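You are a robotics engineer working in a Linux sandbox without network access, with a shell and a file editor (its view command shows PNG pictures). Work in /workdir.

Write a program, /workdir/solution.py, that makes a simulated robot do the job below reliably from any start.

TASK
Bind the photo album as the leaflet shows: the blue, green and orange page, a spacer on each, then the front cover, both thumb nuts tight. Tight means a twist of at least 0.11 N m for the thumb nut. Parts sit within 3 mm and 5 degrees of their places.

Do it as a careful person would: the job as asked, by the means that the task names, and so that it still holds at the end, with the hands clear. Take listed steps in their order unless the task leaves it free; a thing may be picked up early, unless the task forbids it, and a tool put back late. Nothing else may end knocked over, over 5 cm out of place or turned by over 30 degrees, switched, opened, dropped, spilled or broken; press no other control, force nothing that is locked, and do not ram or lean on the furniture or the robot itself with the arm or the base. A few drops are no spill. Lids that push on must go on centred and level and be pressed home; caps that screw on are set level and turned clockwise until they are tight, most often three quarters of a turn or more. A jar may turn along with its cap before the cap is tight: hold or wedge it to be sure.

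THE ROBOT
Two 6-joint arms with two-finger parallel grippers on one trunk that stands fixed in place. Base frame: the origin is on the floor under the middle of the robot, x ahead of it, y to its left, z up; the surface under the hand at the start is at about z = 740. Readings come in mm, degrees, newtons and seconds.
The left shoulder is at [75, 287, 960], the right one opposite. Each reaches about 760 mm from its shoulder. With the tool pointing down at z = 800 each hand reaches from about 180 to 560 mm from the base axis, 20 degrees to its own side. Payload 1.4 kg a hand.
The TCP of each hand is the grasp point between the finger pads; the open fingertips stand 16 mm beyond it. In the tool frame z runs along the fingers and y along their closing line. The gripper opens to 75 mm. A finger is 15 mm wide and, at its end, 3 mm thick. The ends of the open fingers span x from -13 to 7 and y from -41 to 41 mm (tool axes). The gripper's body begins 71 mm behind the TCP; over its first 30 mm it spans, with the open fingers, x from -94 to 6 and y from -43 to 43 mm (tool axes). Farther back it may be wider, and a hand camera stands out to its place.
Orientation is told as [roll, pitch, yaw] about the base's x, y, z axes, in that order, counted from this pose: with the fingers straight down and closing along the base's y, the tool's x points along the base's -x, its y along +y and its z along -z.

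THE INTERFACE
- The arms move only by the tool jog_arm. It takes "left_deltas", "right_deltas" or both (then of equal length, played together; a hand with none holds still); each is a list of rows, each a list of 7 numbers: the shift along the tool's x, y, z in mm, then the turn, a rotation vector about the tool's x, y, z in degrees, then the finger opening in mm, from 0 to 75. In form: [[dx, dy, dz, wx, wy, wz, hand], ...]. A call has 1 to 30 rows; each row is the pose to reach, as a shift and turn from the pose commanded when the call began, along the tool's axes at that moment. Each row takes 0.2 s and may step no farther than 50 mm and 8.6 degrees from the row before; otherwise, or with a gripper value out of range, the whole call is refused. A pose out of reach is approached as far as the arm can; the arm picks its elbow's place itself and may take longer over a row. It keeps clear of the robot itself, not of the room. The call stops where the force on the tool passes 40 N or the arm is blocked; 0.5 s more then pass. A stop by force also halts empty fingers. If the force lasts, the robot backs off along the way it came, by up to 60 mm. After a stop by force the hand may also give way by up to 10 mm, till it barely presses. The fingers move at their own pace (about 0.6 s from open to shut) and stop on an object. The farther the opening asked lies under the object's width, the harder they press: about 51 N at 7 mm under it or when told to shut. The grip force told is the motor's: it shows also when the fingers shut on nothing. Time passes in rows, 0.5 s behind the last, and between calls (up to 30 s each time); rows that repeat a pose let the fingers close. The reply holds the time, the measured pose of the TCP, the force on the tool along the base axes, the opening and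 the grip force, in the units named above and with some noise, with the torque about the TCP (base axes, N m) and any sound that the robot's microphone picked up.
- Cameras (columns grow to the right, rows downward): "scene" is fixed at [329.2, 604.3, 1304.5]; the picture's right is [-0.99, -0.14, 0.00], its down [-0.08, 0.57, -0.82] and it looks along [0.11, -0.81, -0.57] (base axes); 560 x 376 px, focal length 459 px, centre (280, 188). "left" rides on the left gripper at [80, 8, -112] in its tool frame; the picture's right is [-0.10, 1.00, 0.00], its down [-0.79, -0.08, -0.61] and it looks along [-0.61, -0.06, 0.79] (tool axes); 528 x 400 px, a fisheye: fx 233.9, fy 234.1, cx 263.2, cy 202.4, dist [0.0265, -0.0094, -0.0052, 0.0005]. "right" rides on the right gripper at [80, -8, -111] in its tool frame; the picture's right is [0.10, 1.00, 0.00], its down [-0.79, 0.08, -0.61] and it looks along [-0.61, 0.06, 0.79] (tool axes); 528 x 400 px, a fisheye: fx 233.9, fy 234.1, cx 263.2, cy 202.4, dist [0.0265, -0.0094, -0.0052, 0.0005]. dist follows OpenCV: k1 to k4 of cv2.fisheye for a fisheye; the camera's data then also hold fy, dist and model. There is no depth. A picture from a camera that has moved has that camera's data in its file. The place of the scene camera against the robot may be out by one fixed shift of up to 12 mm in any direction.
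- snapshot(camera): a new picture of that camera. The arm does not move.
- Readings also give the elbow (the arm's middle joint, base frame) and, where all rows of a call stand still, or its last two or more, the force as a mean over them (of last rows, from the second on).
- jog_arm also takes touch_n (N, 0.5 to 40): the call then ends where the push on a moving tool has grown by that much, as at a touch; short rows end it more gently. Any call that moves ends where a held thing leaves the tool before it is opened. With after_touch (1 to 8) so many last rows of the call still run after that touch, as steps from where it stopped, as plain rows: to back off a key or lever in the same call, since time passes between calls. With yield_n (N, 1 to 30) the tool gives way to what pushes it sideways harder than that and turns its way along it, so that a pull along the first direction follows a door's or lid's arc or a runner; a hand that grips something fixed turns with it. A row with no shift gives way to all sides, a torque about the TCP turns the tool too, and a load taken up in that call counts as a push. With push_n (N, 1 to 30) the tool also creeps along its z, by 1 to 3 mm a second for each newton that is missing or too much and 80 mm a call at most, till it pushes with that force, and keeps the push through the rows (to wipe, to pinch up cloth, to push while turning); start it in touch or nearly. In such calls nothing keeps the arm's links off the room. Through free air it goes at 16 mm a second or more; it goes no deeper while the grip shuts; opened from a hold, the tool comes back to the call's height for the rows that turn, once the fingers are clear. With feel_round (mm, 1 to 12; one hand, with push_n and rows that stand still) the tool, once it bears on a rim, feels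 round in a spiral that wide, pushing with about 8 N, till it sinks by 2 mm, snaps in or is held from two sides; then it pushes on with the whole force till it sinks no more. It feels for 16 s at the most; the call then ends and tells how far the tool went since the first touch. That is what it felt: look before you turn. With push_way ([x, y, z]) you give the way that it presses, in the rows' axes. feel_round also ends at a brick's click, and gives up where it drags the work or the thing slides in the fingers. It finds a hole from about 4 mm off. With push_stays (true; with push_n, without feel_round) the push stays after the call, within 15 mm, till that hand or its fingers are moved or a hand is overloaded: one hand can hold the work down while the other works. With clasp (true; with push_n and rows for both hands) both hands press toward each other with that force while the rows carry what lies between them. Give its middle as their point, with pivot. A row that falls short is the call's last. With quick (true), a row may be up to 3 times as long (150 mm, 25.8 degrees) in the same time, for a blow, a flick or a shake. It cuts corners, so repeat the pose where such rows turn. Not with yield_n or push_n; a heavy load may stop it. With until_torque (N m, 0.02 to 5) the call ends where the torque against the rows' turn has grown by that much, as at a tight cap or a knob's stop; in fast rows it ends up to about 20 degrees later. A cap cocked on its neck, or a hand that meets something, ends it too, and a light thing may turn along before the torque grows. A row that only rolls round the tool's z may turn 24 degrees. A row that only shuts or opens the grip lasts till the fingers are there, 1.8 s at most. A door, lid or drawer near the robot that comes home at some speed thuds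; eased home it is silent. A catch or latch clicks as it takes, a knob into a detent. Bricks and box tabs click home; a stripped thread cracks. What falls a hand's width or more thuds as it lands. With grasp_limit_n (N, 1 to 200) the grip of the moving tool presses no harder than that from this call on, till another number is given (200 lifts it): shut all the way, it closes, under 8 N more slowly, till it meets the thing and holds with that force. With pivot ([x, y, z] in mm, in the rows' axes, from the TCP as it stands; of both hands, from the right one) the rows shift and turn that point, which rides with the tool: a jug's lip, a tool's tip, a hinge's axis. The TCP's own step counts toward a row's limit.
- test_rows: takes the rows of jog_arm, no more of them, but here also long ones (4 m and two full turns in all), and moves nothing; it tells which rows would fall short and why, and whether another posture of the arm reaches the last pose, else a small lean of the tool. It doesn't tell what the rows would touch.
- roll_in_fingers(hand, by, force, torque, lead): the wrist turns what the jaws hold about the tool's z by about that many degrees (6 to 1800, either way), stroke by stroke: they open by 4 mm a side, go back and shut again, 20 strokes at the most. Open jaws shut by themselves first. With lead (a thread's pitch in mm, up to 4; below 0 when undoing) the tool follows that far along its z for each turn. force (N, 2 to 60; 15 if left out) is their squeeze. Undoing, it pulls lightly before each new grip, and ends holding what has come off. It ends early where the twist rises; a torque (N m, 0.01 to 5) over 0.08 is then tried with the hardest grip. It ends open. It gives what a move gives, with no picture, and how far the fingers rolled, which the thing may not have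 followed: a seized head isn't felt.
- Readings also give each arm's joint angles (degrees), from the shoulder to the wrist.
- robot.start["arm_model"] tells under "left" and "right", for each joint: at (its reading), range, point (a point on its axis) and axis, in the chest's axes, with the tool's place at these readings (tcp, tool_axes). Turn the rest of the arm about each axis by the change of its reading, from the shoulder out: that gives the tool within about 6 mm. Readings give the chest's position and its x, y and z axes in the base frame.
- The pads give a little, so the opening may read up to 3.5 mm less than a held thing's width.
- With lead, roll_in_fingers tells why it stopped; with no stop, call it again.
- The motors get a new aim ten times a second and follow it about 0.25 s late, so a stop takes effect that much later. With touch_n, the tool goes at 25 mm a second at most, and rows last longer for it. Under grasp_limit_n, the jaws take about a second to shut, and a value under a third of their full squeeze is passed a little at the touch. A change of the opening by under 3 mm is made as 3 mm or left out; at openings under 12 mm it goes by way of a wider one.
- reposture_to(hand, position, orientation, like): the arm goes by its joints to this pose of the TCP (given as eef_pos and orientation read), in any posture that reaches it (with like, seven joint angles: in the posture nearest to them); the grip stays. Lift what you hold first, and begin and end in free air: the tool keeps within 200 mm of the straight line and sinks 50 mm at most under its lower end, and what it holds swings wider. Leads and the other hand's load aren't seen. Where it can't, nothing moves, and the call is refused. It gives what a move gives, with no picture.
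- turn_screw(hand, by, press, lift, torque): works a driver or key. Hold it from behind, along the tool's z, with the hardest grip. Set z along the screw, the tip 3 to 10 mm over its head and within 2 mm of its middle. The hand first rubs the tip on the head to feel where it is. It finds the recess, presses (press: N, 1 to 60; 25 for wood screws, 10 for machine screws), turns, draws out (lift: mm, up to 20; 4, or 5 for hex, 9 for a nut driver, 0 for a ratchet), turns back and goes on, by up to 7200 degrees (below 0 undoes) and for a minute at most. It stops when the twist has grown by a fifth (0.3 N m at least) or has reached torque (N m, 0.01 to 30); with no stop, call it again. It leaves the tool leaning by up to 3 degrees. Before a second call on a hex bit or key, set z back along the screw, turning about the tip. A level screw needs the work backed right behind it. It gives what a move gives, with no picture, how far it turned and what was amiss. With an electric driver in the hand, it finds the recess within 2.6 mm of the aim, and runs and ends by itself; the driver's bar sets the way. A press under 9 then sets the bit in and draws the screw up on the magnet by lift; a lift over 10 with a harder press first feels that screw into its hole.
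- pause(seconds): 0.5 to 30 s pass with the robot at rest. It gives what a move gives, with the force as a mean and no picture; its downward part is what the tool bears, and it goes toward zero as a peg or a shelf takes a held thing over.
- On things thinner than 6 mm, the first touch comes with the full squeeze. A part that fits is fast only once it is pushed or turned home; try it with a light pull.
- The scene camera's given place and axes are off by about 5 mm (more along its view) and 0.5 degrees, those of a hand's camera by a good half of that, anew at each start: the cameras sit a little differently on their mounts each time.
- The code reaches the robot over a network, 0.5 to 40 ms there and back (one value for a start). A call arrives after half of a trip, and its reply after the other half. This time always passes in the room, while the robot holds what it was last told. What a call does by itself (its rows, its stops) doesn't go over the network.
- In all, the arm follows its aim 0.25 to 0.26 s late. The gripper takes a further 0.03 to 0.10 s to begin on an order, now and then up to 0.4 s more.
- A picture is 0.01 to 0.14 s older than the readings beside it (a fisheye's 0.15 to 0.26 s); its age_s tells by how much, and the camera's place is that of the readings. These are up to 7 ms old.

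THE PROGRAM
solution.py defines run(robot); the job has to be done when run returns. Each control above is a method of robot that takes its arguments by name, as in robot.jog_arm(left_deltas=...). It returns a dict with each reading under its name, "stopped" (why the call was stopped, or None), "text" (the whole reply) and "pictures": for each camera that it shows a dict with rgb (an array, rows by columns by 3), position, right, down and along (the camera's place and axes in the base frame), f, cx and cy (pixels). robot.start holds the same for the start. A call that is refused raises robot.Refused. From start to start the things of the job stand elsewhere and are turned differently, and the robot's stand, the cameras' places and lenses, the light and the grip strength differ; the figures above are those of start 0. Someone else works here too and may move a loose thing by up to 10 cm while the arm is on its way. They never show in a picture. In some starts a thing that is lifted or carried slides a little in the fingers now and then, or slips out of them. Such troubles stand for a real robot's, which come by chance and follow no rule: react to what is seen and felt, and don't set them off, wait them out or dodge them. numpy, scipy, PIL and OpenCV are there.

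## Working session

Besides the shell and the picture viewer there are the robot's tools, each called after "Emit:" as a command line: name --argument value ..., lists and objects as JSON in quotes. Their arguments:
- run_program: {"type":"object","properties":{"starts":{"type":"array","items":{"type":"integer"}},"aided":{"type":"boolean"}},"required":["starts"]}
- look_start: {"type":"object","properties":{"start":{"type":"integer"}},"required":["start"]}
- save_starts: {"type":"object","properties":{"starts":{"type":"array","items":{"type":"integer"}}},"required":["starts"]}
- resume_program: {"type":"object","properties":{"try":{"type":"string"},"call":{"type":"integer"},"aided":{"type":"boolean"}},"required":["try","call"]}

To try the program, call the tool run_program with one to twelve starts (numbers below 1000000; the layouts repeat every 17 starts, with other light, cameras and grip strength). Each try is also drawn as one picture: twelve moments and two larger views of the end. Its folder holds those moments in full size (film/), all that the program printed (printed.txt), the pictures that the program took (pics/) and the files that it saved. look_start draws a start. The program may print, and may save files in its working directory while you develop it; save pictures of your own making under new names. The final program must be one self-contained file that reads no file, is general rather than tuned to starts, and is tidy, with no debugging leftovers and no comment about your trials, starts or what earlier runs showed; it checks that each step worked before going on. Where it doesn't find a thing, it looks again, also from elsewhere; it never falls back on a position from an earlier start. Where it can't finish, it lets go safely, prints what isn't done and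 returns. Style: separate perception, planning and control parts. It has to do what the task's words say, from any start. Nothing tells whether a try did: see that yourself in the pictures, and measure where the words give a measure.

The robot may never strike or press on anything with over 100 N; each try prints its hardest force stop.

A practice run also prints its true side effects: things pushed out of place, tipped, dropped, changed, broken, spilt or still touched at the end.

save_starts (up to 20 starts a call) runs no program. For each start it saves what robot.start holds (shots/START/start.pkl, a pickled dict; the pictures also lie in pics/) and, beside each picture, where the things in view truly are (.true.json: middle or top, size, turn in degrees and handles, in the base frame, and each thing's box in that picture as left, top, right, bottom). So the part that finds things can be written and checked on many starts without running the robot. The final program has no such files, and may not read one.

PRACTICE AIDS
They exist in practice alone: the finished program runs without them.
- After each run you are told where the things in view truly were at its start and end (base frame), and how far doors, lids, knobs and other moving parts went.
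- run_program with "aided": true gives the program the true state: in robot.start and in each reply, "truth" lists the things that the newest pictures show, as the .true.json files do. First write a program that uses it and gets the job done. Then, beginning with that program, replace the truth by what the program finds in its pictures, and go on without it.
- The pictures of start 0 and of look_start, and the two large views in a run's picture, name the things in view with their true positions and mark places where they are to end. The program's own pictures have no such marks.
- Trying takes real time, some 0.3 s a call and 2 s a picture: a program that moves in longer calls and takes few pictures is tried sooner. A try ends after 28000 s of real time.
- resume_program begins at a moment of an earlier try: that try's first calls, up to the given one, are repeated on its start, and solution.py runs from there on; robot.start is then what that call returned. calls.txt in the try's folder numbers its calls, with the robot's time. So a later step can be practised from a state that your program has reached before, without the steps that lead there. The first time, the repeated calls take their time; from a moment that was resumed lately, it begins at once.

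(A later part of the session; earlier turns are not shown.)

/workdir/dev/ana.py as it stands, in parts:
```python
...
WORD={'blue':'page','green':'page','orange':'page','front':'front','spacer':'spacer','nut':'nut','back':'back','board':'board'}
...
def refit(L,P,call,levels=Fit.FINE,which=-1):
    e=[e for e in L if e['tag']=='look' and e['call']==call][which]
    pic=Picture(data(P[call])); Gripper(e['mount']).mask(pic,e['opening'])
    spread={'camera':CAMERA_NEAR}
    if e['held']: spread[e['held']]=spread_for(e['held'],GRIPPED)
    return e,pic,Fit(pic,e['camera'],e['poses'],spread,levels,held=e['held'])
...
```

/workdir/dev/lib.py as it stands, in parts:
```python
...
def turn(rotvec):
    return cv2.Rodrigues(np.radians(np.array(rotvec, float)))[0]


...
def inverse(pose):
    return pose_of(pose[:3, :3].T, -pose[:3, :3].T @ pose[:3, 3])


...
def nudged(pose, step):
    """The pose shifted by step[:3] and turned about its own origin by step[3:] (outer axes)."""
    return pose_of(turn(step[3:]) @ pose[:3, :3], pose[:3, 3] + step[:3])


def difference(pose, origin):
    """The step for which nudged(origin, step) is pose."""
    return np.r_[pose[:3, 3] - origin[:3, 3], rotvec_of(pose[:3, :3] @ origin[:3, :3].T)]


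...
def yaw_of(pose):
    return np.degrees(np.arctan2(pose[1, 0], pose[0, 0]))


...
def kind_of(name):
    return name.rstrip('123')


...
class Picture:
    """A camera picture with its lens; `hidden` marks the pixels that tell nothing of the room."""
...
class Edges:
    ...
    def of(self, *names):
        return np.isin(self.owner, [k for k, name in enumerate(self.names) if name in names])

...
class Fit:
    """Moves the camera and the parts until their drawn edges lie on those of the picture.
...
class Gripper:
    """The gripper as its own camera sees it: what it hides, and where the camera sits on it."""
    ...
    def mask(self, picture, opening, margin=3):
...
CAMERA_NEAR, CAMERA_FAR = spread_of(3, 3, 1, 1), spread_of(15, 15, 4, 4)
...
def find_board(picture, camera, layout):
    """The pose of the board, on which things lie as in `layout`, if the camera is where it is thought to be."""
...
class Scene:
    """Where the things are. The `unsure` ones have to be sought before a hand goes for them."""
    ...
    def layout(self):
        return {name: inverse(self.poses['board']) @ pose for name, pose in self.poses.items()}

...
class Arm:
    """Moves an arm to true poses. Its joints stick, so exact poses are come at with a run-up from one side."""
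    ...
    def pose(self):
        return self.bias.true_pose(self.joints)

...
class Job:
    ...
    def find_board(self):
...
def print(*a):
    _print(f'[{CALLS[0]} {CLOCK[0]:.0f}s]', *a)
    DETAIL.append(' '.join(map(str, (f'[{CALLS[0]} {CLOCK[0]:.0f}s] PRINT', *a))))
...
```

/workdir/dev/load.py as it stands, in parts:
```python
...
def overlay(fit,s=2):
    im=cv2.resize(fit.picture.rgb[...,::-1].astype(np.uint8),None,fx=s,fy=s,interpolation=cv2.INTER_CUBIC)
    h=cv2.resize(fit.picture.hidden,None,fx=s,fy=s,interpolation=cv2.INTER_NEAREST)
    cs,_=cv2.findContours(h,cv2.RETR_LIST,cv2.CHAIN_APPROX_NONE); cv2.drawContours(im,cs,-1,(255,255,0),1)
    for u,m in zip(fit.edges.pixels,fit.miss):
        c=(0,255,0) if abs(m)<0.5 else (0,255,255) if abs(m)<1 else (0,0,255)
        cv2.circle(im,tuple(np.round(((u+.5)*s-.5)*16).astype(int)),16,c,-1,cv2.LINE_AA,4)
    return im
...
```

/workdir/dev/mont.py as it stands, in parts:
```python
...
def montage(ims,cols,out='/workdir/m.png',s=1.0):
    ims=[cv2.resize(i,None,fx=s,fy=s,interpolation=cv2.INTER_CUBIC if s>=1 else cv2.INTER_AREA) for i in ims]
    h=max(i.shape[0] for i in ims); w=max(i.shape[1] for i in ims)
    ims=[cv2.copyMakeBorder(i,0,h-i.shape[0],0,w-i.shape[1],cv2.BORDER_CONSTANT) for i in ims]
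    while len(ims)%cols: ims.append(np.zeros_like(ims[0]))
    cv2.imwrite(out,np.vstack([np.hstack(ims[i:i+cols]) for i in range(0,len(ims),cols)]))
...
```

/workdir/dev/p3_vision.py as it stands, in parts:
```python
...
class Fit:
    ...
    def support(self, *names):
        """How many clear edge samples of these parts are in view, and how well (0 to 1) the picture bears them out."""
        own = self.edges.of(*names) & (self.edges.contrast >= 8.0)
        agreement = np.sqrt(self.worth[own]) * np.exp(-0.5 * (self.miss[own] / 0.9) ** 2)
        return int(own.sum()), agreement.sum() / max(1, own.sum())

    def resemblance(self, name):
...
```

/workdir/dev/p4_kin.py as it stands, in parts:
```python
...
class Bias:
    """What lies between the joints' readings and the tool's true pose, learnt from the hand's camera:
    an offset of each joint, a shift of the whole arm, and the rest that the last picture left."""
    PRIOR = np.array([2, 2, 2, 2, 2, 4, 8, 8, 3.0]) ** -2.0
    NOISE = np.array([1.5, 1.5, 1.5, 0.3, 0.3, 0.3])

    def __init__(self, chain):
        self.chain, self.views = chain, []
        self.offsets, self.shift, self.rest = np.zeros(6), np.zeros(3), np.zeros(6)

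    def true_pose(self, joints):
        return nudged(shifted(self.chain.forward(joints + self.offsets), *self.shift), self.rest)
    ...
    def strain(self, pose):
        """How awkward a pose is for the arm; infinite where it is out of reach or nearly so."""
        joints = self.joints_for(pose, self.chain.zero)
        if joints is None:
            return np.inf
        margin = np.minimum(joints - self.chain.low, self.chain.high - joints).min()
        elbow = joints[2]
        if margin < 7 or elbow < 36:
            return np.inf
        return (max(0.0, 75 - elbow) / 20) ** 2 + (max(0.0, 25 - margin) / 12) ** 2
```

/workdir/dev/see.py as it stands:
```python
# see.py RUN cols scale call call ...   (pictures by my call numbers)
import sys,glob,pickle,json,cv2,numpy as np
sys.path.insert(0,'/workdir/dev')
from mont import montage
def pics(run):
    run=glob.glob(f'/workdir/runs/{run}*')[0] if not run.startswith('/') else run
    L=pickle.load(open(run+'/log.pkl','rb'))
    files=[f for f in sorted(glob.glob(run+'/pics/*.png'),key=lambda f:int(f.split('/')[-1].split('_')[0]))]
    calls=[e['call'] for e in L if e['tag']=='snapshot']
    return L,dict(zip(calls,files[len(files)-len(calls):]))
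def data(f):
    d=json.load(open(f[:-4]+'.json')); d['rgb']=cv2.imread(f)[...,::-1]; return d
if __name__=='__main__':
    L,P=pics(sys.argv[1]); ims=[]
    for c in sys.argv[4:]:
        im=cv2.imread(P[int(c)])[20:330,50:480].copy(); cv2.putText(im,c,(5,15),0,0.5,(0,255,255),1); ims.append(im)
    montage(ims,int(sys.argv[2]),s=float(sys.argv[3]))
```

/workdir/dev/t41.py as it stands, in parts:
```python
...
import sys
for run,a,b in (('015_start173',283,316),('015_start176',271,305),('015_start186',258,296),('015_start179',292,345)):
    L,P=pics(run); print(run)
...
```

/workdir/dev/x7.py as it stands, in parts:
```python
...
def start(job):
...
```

```bash
cd /workdir/dev; export OMP_NUM_THREADS=1; cat > t47.py <<'E'
from ana import *
for run in sorted(glob.glob('/workdir/runs/01[67]*')):
    L=pickle.load(open(run+'/log.pkl','rb'))
    for i,e in enumerate(L):
        if e['tag']=='drop':
            j=next((k for k in range(i,len(L)) if L[k]['tag']=='snapshot'),None)
            if j is None: continue
            k=next(k for k in range(j,len(L)) if L[k]['tag']=='jog')
            c=[t for t in L[k]['reply']['truth'] if WORD[kind_of(e['name'])] in t['name']]
            t=min(c,key=lambda t:np.linalg.norm(t['centre'][:2]-e['pose'][:2,3]))
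            print(run[-12:],e['call'],e['name'],e['pose'][:3,3].round(),t['centre'],'tilt',t['tilt'],t['foot_top_z'],t['yaw'])
E
python t47.py | cut -c8-; cd ../runs; grep -H -B2 -E "PRINT" 017*/detail.txt | grep -v "fell short\|settled" | cut -c1-290 | grep -A3 UNSEEN
```

```text
s/016_start1 36 nut2 [398.  98. 835.] [399.0, 71.0, 759.0] tilt 0 [753.0, 765.0] -33.0
s/016_start1 59 nut1 [333.  97. 834.] [334.0, 75.0, 759.0] tilt 0 [753.0, 765.0] -33.0
s/016_start1 82 spacer1 [366.   9. 835.] [368.0, -28.0, 757.0] tilt 0 [753.0, 762.0] -90.0
s/016_start1 105 spacer2 [367.  28. 837.] [368.0, -28.0, 757.0] tilt 0 [753.0, 762.0] -90.0
s/016_start1 128 spacer3 [ 369. -123.  833.] [368.0, -172.0, 753.0] tilt 0 [749.0, 758.0] -90.0
s/016_start1 150 orange [363. 199. 833.] [365.0, 235.0, 762.0] tilt 0 [756.0, 768.0] -90.0
s/017_start0 32 nut2 [ 445. -101.  834.] [417.0, -159.0, 755.0] tilt 180 [749.0, 761.0] -96.0
s/017_start0 51 nut1 [380. -42. 832.] [374.0, -104.0, 762.0] tilt 90 [749.0, 775.0] -23.0
s/017_start0 74 spacer1 [410.  -4. 834.] [414.0, -31.0, 757.0] tilt 180 [753.0, 762.0] 90.0
s/017_start0 95 spacer2 [413.  -6. 834.] [417.0, -19.0, 765.0] tilt 26 [758.0, 773.0] -90.0
s/017_start0 118 spacer3 [ 412. -239.  834.] [414.0, -293.0, 753.0] tilt 0 [749.0, 758.0] -90.0
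s/017_start0 140 green [482.  32. 824.] [520.0, 81.0, 761.0] tilt 3 [752.0, 770.0] -90.0
017_start102 34 nut2 [458.  -9. 836.] [445.0, -50.0, 759.0] tilt 0 [753.0, 765.0] -64.0
017_start102 55 nut1 [ 391. -304.  832.] [380.0, -344.0, 755.0] tilt 0 [749.0, 761.0] -88.0
017_start102 85 spacer2 [ 424. -169.  836.] [414.0, -207.0, 753.0] tilt 0 [749.0, 758.0] -90.0
017_start102 110 spacer3 [420. -46. 831.] [412.0, -100.0, 757.0] tilt 0 [753.0, 762.0] -90.0
017_start102 134 green [531.  83. 826.] [552.0, 127.0, 762.0] tilt 0 [756.0, 768.0] -90.0
017_start105 43 nut1 [555. 184. 834.] [529.0, 138.0, 765.0] tilt 0 [759.0, 771.0] -36.0
017_start105 80 spacer2 [411. -93. 834.] [407.0, -100.0, 753.0] tilt 0 [749.0, 758.0] -73.0
017_start105 106 blue [419.  85. 825.] [422.0, 85.0, 785.0] tilt 22 [753.0, 817.0] -91.0
017_start109 36 nut2 [463. -26. 831.] [454.0, -73.0, 755.0] tilt 0 [749.0, 761.0] -71.0
017_start109 60 nut1 [496. 138. 829.] [499.0, 79.0, 755.0] tilt 180 [749.0, 761.0] -117.0
017_start109 79 spacer1 [409.  55. 833.] [410.0, 13.0, 753.0] tilt 0 [749.0, 758.0] -90.0
017_start109 98 spacer2 [408. 159. 829.] [415.0, 124.0, 757.0] tilt 0 [753.0, 762.0] -90.0
017_start109 118 spacer3 [ 406. -107.  838.] [414.0, -106.0, 753.0] tilt 0 [749.0, 758.0] -90.0
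017_start109 139 blue [505. 126. 827.] [534.0, 136.0, 764.0] tilt 3 [754.0, 774.0] -90.0
017_start110 36 nut2 [437. -69. 833.] [411.0, -127.0, 755.0] tilt 0 [749.0, 761.0] -74.0
017_start110 58 nut1 [390. -82. 832.] [411.0, -127.0, 755.0] tilt 0 [749.0, 761.0] -74.0
017_start110 81 spacer1 [367. 140. 829.] [364.0, 122.0, 757.0] tilt 0 [753.0, 762.0] -90.0
017_start110 126 orange [368. 115. 831.] [365.0, 191.0, 787.0] tilt 25 [751.0, 822.0] -91.0
/017_start19 34 nut2 [ 356. -277.  833.] [340.0, -315.0, 755.0] tilt 0 [749.0, 761.0] -90.0
/017_start19 51 nut1 [276.  23. 832.] [283.0, -14.0, 759.0] tilt 0 [753.0, 765.0] -65.0
/017_start19 74 spacer1 [ 319. -101.  836.] [319.0, -132.0, 753.0] tilt 0 [749.0, 758.0] -91.0
/017_start19 97 spacer2 [312.  40. 836.] [319.0, 30.0, 757.0] tilt 0 [753.0, 762.0] -90.0
/017_start19 130 green [430. 158. 829.] [462.0, 184.0, 762.0] tilt 0 [756.0, 768.0] -89.0
s/017_start2 32 nut2 [ 357. -280.  833.] [340.0, -315.0, 755.0] tilt 0 [749.0, 761.0] -90.0
s/017_start2 49 nut1 [ 294. -226.  833.] [282.0, -299.0, 755.0] tilt 180 [749.0, 761.0] 83.0
s/017_start2 101 orange [310.  64. 831.] [317.0, 120.0, 761.0] tilt 2 [753.0, 770.0] -90.0
/017_start36 32 nut2 [ 357. -277.  831.] [339.0, -315.0, 755.0] tilt 0 [749.0, 761.0] -90.0
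/017_start36 53 nut1 [ 299. -256.  835.] [282.0, -293.0, 755.0] tilt 0 [749.0, 761.0] -88.0
/017_start36 84 spacer2 [315.  42. 837.] [318.0, 31.0, 757.0] tilt 0 [753.0, 762.0] -91.0
/017_start36 111 spacer3 [311.  38. 831.] [319.0, 29.0, 761.0] tilt 1 [756.0, 766.0] -86.0
/017_start36 130 orange [309. 122. 832.] [315.0, 177.0, 762.0] tilt 0 [756.0, 768.0] -90.0
017_start102/detail.txt-[66 112s]   look r cam [ 0.2  0.8 -0.5  0.1  0.4  0.3] room 1070 0.55 | spacer1 [-1.3 -1.9 -0.1 -0.   0.  -1.2] [106.     0.38   0.92   0.87] UNSEEN
017_start102/detail.txt-[66 112s]   look r cam [ 0.2  1.  -0.5  0.1  0.4  0.3] room 1085 0.55 | spacer1 [-2.1 -2.3 -0.3 -0.1  0.1  0. ] [106.     0.36   0.91   0.85] UNSEEN
017_start102/detail.txt:[66 112s] PRINT spacer1 spacer1 is not where it should be
--
017_start105/detail.txt-[28 49s]   look l cam [ 0.9  0.4 -1.7  0.5  0.1 -0.4] room 946 0.59 | nut2 [ 1.2 -2.2  0.   0.   0.   0. ] [49.    0.12  0.58  0.12] UNSEEN
017_start105/detail.txt-[28 49s]   look l cam [ 0.9  0.4 -1.7  0.5  0.1 -0.4] room 947 0.59 | nut2 [-3.2 -2.4 -0.  -0.  -0.   0. ] [48.    0.11  0.57  0.1 ] UNSEEN
017_start105/detail.txt:[28 49s] PRINT nut2 nut2 is not where it should be
--
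017_start105/detail.txt-[65 140s]   look r cam [ 0.8  0.6  1.3 -0.1  0.2  0.2] room 1018 0.6 | spacer1 [ 0.6 -1.2 -0.   0.   0.   0.2] [106.     0.42   0.94   0.92] UNSEEN
017_start105/detail.txt-[65 140s]   look r cam [ 1.   0.6  1.4 -0.1  0.3  0.2] room 1002 0.59 | spacer1 [ 2.7 -1.2 -0.2 -0.   0.   0.1] [106.     0.42   0.94   0.94] UNSEEN
017_start105/detail.txt:[65 140s] PRINT spacer1 spacer1 is not where it should be
--
017_start105/detail.txt-[91 186s]   look r cam [-0.7  0.8  2.   0.1  0.1  0.4] room 928 0.45 | spacer3 [ 0.8  0.   0.   0.   0.  -0.1] [6.   0.87 0.85 0.9 ] UNSEEN
017_start105/detail.txt-[91 186s]   look r cam [-0.7  0.8  2.   0.1  0.1  0.4] room 910 0.46 | spacer3 [ 0.9  0.   0.  -0.   0.   0.4] [6.   0.87 0.86 0.91] UNSEEN
017_start105/detail.txt:[91 186s] PRINT spacer3 spacer3 is not where it should be
--
017_start110/detail.txt-[101 214s]   look r cam [ 1.1  3.1  3.6  0.2 -0.2  0.2] room 947 0.56 | spacer2 [ 0.8 -4.4  0.   0.   0.   0.8] [93.    0.27  0.93  0.76] UNSEEN
017_start110/detail.txt-[101 214s]   look r cam [ 1.1  3.3  3.8  0.2 -0.2  0.2] room 953 0.58 | spacer2 [ 3.3 -7.4  0.   0.  -0.   0.2] [89.    0.43  0.94  0.85] UNSEEN
017_start110/detail.txt:[101 214s] PRINT spacer2 spacer2 is not where it should be
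--
017_start110/detail.txt-[110 229s]   look r cam [-0.   0.1  0.4  0.1  0.2 -0.1] room 665 0.51 | spacer3 [-0.1  0.5 -0.  -0.   0.   0.3] [15.    0.82  0.94  0.89] UNSEEN
017_start110/detail.txt-[110 229s]   look r cam [ 0.   0.1  0.4  0.1  0.2 -0.1] room 672 0.51 | spacer3 [-0.1  0.6 -0.1 -0.   0.1  0.5] [16.    0.83  0.95  0.89] UNSEEN
017_start110/detail.txt:[110 229s] PRINT spacer3 spacer3 is not where it should be
--
017_start19/detail.txt-[34 50s] DROPPED nut2 [ 356.49 -277.25  832.62]
--
017_start2/detail.txt-[74 120s]   look r cam [ 1.  -1.   0.1  0.2  0.2  0.3] room 1035 0.58 | spacer2 [ 2.8 -3.1  0.   0.  -0.  -0.3] [106.     0.4    0.93   0.89] UNSEEN
017_start2/detail.txt-[74 120s]   look r cam [0.4 0.  0.4 0.  0.  0.3] room 1036 0.59 | spacer2 [ 7.2 -3.5 -0.   0.   0.   1.2] [106.     0.36   0.93   0.91] UNSEEN
017_start2/detail.txt:[74 120s] PRINT spacer2 spacer2 is not where it should be
--
017_start2/detail.txt-[85 138s]   look r cam [ 0.4 -1.5 -0.4  0.2  0.1  0. ] room 655 0.54 | spacer3 [-1.2 -2.1 -0.   0.   0.   0.3] [20.    0.78  0.94  0.86] UNSEEN
017_start2/detail.txt-[85 138s]   look r cam [-0.5  6.6  5.  -1.3 -0.1 -0.1] room 685 0.43 | spacer3 [ 4.2 -0.9  0.1 -0.  -0.   0.2] [20.    0.33  0.69  0.58] UNSEEN
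017_start2/detail.txt:[85 138s] PRINT spacer3 spacer3 is not where it should be
--
017_start36/detail.txt-[32 48s] DROPPED nut2 [ 357.12 -276.74  831.34]
```

```bash
cd /workdir/dev; export OMP_NUM_THREADS=1; cat > t48.py <<'E'
from ana import *
ims=[]
for run,c in (('017_start102',66),('017_start105',65),('017_start2',74),('017_start110',101),('015_start176',251),('015_start184',72)):
    L,P=pics(run); e,pic,f=refit(L,P,c,which=0); im=overlay(f,2)[:660,80:980].copy(); cv2.putText(im,run+' '+str(c),(5,15),0,0.5,(0,255,255),1); ims.append(im)
montage(ims,2)
E
python t48.py
```

```text
(no output)
```

View /workdir/m.png

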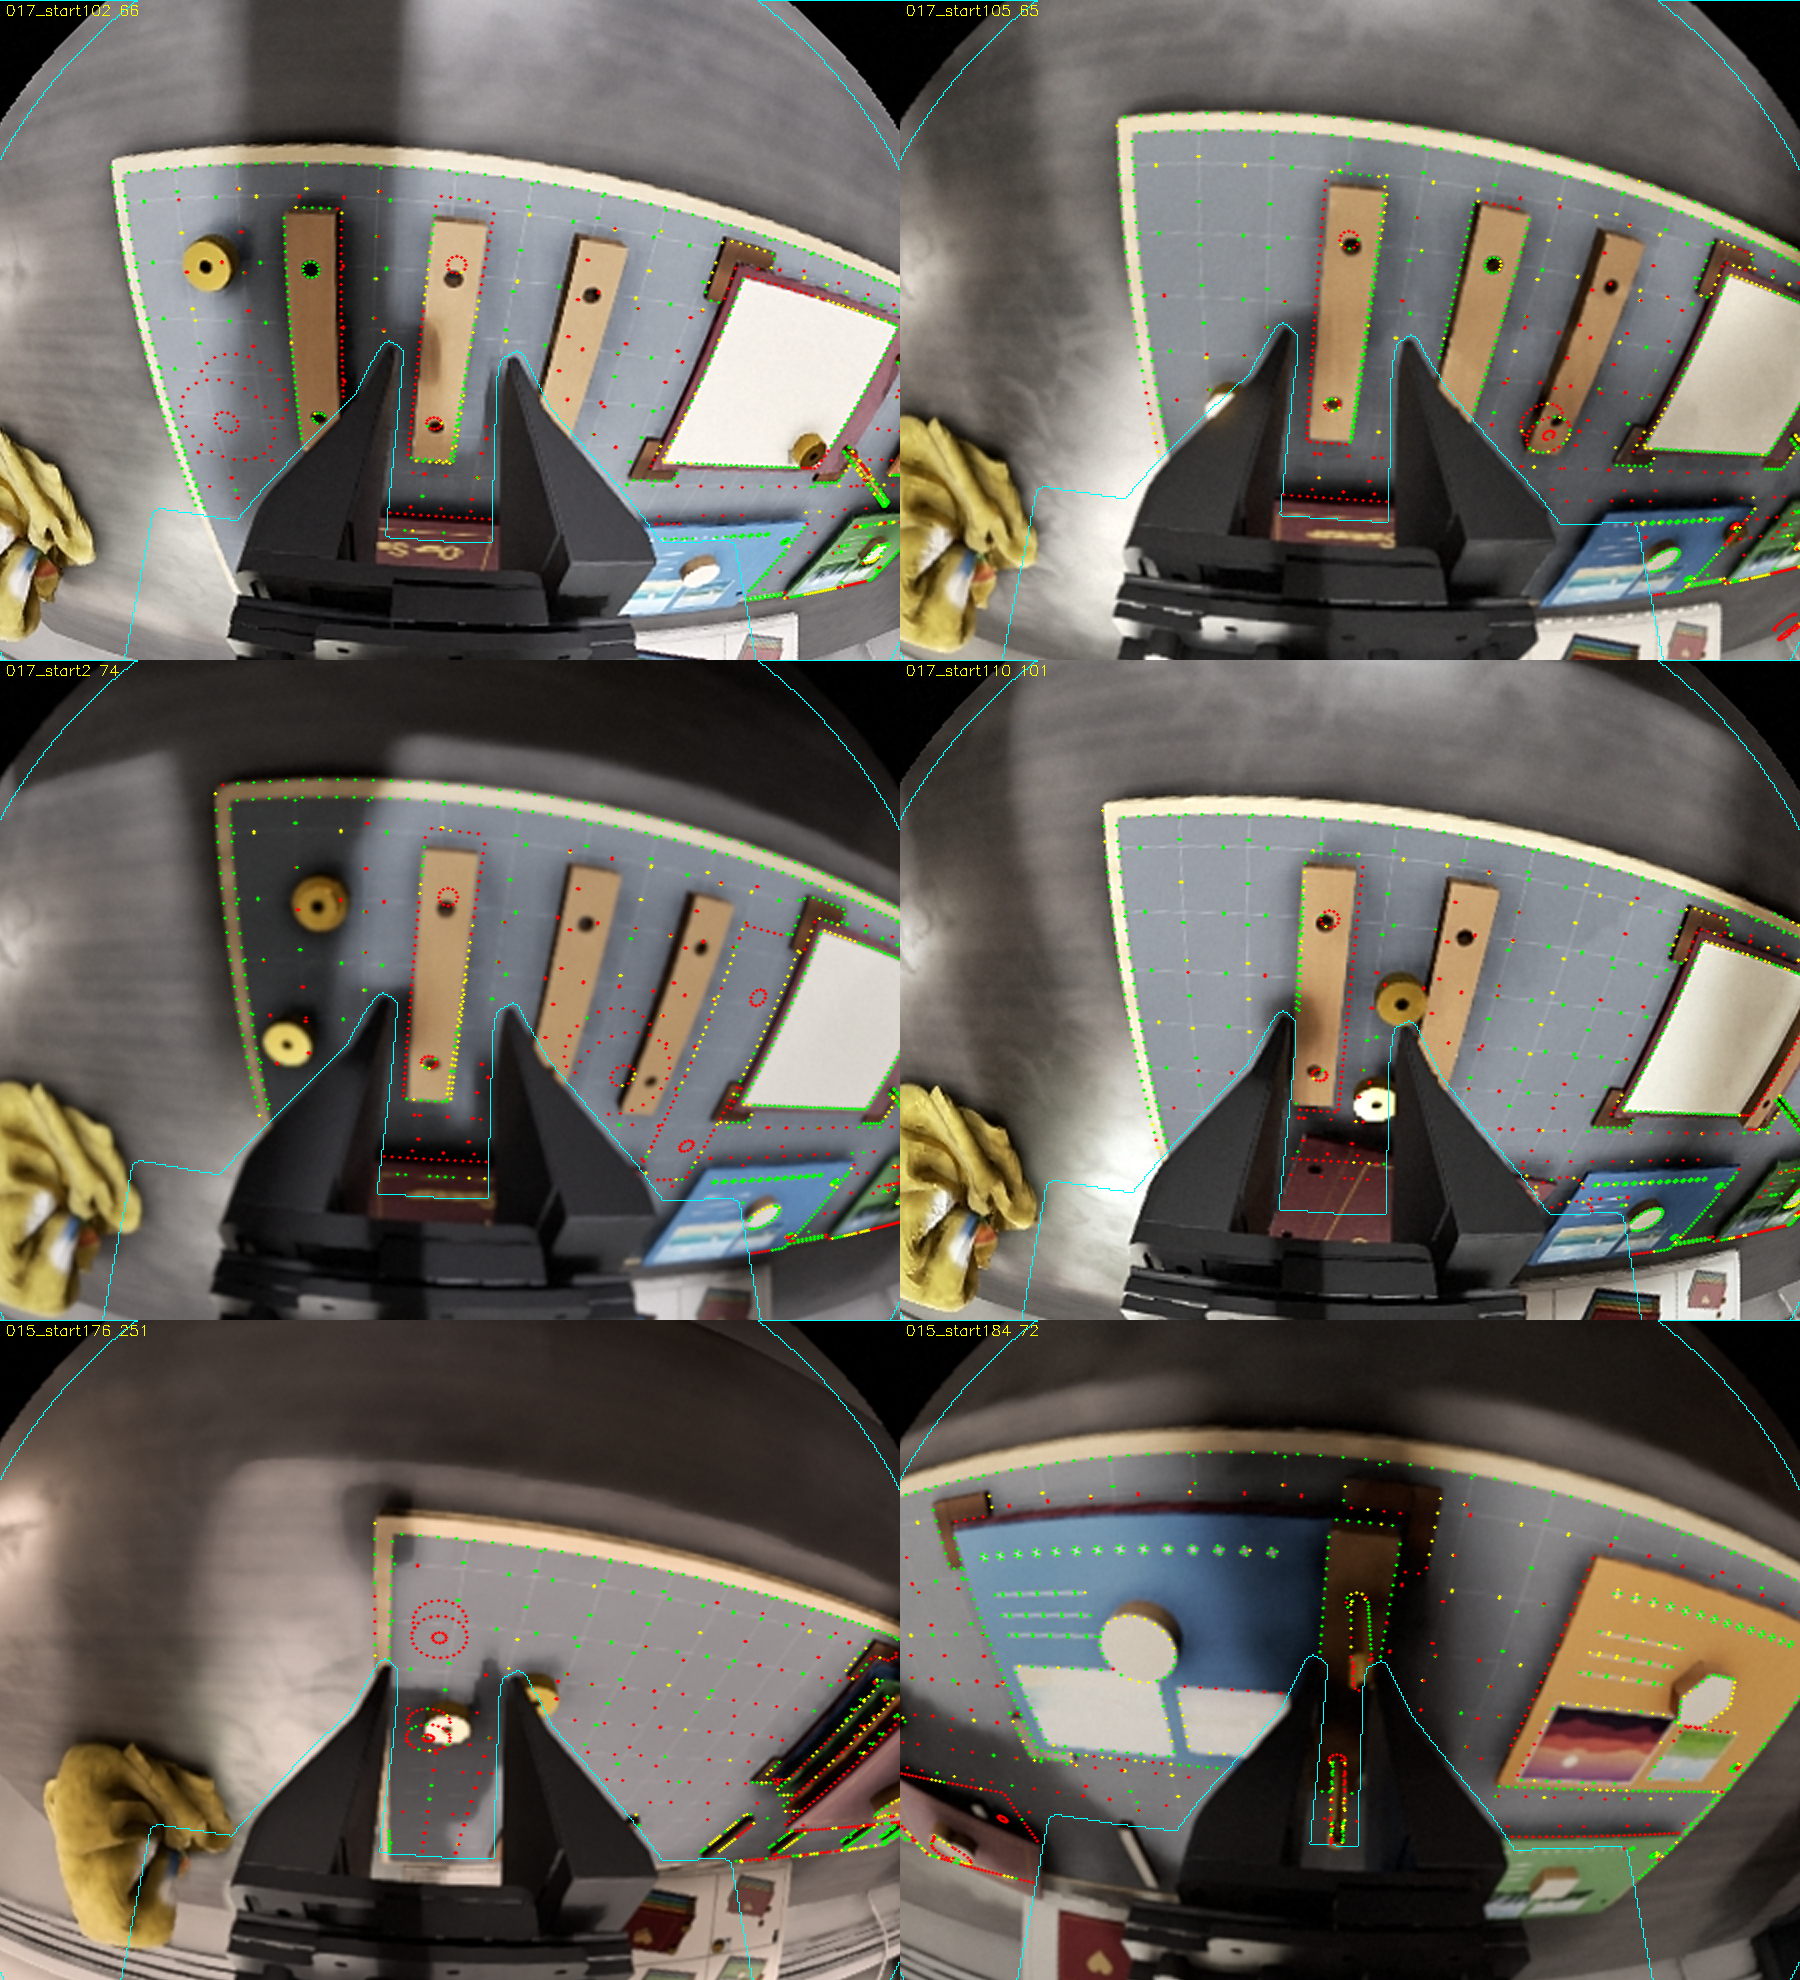

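```bash
cd /workdir/dev; export OMP_NUM_THREADS=1 OPENBLAS_NUM_THREADS=1; cat > t49.py <<'E'
from ana import *
from multiprocessing import Pool
def measures(f,names):
    E=f.edges; own=E.of(*names); ag=np.sqrt(f.worth)*np.exp(-0.5*(f.miss/0.9)**2)
    out=[]
    for w in (E.contrast>=8, (E.contrast>=8)*E.share, np.clip(E.contrast/25,0,1)**2, np.clip(E.contrast/25,0,1)**2*E.share, np.clip(E.contrast/40,0,1)**2*E.share):
        w=w*own; out.append((ag*w).sum()/max(1e-6,w.sum()))
    return out+[(np.clip(E.contrast/25,0,1)**2*E.share*own).sum()]
def job(run):
    L,P=pics(run); rng=np.random.default_rng(1); R=[]
    looks=[e for e in L if e['tag']=='look' and e['call'] in P]
    looks=sorted(looks,key=lambda e:e['room'][1])[:6]+[looks[i] for i in rng.choice(len(looks),8)]
    for e in looks:
        pic=Picture(data(P[e['call']])); Gripper(e['mount']).mask(pic,e['opening'])
        room=[n for n in e['poses'] if n!=e['held']]
        f=Fit(pic,e['camera'],e['poses'],{'camera':CAMERA_NEAR},Fit.FINE,held=e['held'])
        R.append((run[-3:],e['call'],1,measures(f,room)))
        for k in range(2):
            cam=nudged(e['camera'],rng.normal(size=6)*(15,15,8,2,2,3))
            poses=dict(e['poses'])
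            if e['held']: poses[e['held']]=cam@inverse(e['camera'])@poses[e['held']]
            g=Fit(pic,cam,poses,{'camera':CAMERA_NEAR},Fit.MEDIUM,held=e['held'])
            d=np.linalg.norm(difference(g.camera,f.camera)[:3])
            if d>5: R.append((run[-3:],e['call'],0,measures(g,room)+[d]))
    return R
runs=[r for r in sorted(glob.glob('/workdir/runs/015*')) if '178' not in r]
R=sum(Pool(2).map(job,runs),[])
T=np.array([r[3] for r in R if r[2]]); F=np.array([r[3] for r in R if not r[2]])
print(len(T),len(F))
for q in (0,2,5,50): print('true',q,np.percentile(T,q,0))
for q in (50,80,90,95,99,100): print('false',q,np.percentile(F,q,0))
for r in sorted([r for r in R if r[2]],key=lambda r:r[3][3])[:6]: print(r[:2],np.array(r[3]))
for r in sorted([r for r in R if not r[2]],key=lambda r:-r[3][3])[:8]: print(r[:2],np.array(r[3]))
E
time python t49.py | cut -c8-
```

```text
154 283
true 0 [  0.36   0.43   0.36   0.45   0.45 109.8 ]
true 2 [  0.38   0.46   0.4    0.48   0.47 139.59]
true 5 [  0.39   0.47   0.41   0.5    0.48 149.09]
true 50 [  0.53   0.57   0.55   0.59   0.6  263.23]
false 50 [  0.17   0.18   0.17   0.18   0.16 250.06  17.37]
false 80 [  0.26   0.28   0.27   0.29   0.3  334.45  28.1 ]
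false 90 [  0.31   0.33   0.31   0.35   0.35 372.21  32.47]
false 95 [  0.36   0.38   0.36   0.4    0.41 411.91  36.65]
false 99 [  0.41   0.43   0.45   0.49   0.5  533.19  41.77]
false 100 [  0.46   0.49   0.48   0.51   0.54 582.31  45.14]
('176', 251) [  0.36   0.43   0.36   0.45   0.45 171.36]
('176', 251) [  0.37   0.43   0.37   0.46   0.45 168.32]
('184', 88) [  0.49   0.48   0.47   0.47   0.47 109.8 ]
('174', 219) [  0.37   0.44   0.39   0.48   0.47 157.87]
('181', 223) [  0.39   0.47   0.4    0.49   0.48 155.01]
('181', 220) [  0.49   0.51   0.47   0.49   0.47 356.55]
('175', 150) [  0.46   0.49   0.48   0.51   0.49 205.93   7.56]
('177', 342) [  0.44   0.48   0.48   0.51   0.53 270.43  14.73]
('170', 333) [  0.44   0.47   0.47   0.51   0.54 264.79  12.12]
('170', 175) [  0.39   0.4    0.45   0.48   0.51 161.2   10.67]
('176', 391) [  0.38   0.43   0.41   0.47   0.5  231.11  11.87]
('179', 422) [  0.36   0.39   0.41   0.45   0.47 221.99  11.1 ]
('174', 319) [  0.36   0.4    0.4    0.44   0.46 299.05  14.22]
('184', 174) [  0.33   0.4    0.36   0.44   0.46 491.12  10.04]
real	0m34.407s
user	1m2.739s
sys	0m0.427s
```

```bash
cd /workdir/dev; export OMP_NUM_THREADS=1 OPENBLAS_NUM_THREADS=1; ls ../shots | tr '\n' ' '; cat > t50.py <<'E'
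from ana import *
from multiprocessing import Pool
import json
class R: pass
def job(d):
    r=R(); r.start=pickle.load(open(d+'/start.pkl','rb'))
    T=[t for f in glob.glob(d+'/pics/*.true.json') for t in (lambda j: j if isinstance(j,list) else j.get('things',j))(json.load(open(f))) if 'board' in t['name']]
    if not T: return None
    c=T[0].get('centre') or T[0].get('middle')
    out=[]
    for side in ('left','right'):
        arm=Arm(r,side); pic=Picture(r.start['pictures'][side]); arm.gripper.mask(pic,arm.opening,8)
        b=find_board(pic,pic.told_pose,Scene().layout())
        if b is None: out.append([np.nan]*6); continue
        tcp=arm.pose[:3,3]
        p=tcp+turn([0,0,yaw_of(b)])@b[:3,:3].T@(b[:3,3]-tcp)
        out.append([*(b[:2,3]-c[:2]),*(p[:2]-c[:2]),p[2]-749,yaw_of(b)])
    return np.array(out)
Z=[z for z in Pool(2).map(job,sorted(glob.glob('/workdir/shots/*'))) if z is not None]
Z=np.array(Z); print(len(Z),np.isnan(Z[:,:,0]).sum(0)); print('each rms',np.sqrt(np.nanmean(Z**2,(0,1)))); M=np.nanmean(Z,1); print('mean rms',np.sqrt(np.nanmean(M**2,0)),'max',np.nanmax(np.abs(M),0))
E
time python t50.py | cut -c8-
```

```text
0 1 10 11 12 13 14 15 16 2 3 4 5 6 7 8 9 17 [0 0]
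each rms [11.05 10.14  9.62  6.39  3.43  2.23]
mean rms [9.24 6.96 6.63 4.55 2.66 1.69] max [23.38 14.17 18.89 10.23  5.03  3.18]
real	0m20.278s
user	0m37.282s
sys	0m0.326s
```

```bash
cd /workdir/dev; cat t37.py; python - <<'E'
s=open('p3_vision.py').read()
s=s.replace("""        return int(own.sum()), agreement.sum() / max(1, own.sum())
""","""        return int(own.sum()), agreement @ self.edges.share[own] / max(1, self.edges.share[own].sum())
""")
open('p3_vision.py','w').write(s)
s=open('p4_kin.py').read()
s=s.replace("PRIOR = np.array([2, 2, 2, 2, 2, 4, 8, 8, 3.0])","PRIOR = np.array([2, 2, 2, 2, 2, 4, 14, 14, 3.0])")
s=s.replace("""        if margin < 7 or elbow < 36:
            return np.inf
        return (max(0.0, 75 - elbow) / 20) ** 2 + (max(0.0, 25 - margin) / 12) ** 2
""","""        if margin < 7 or elbow < 36:
            return np.inf
        near_body = max(0.0, 255 - pose[0, 3])
        return (max(0.0, 75 - elbow) / 20) ** 2 + (max(0.0, 25 - margin) / 12) ** 2 + (near_body / 10) ** 2
""")
open('p4_kin.py','w').write(s)
E
```

```text
from ana import *
import multiprocessing as mp
looks=[]
for run in sys.argv[1:]:
    L,P=pics(run); last=None
    for i,e in enumerate(L):
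        if e['tag']=='look' and e['room'][1]>0.45 and (last is None or np.abs(e['joints']-last).max()>4 or e['opening']!=op and abs(e['opening']-op)>3):
            last=e['joints']; op=e['opening']
            names=[n for n in e['stats'] if (n in e['needed'] or len(e['stats'])>6)]
            names=[n for n in names if (lambda d: d is not None and np.abs(d[:3]).max()<3)(errors(L,i,n))]
            if names: looks.append((e,P[e['call']],names,run[-3:]))
def one(k):
    e,file,names,run=looks[k]; pic=Picture(data(file)); Gripper(e['mount']).mask(pic,e['opening'])
    spread={'camera':CAMERA_NEAR,**{n:spread_for(n,GRIPPED if n==e['held'] else LYING) for n in names}}
    f=Fit(pic,e['camera'],e['poses'],spread,Fit.MEDIUM,held=e['held'])
    return [(kind_of(n),'held' if n==e['held'] else 'survey' if len(e['stats'])>6 else 'free',np.r_[f.support(n),f.resemblance(n)],(run,e['call'])) for n in names]+[('room','',np.r_[f.support(*[n for n in f.poses if n!=e['held']]),0,0],(run,e['call']))]
if __name__=='__main__':
    cv2.setNumThreads(0); G={}
    with mp.Pool(2) as p:
        for rows in p.imap(one,range(len(looks))):
            for k,m,v,w in rows: G.setdefault((k,m),[]).append((v,w))
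    for k in sorted(G):
        V=np.array([v for v,w in G[k]]); print(str(k).ljust(22),len(V),'min',V.min(0),'10%',np.percentile(V,10,axis=0),'med',np.median(V,0),G[k][V[:,1].argmin()][1])
```

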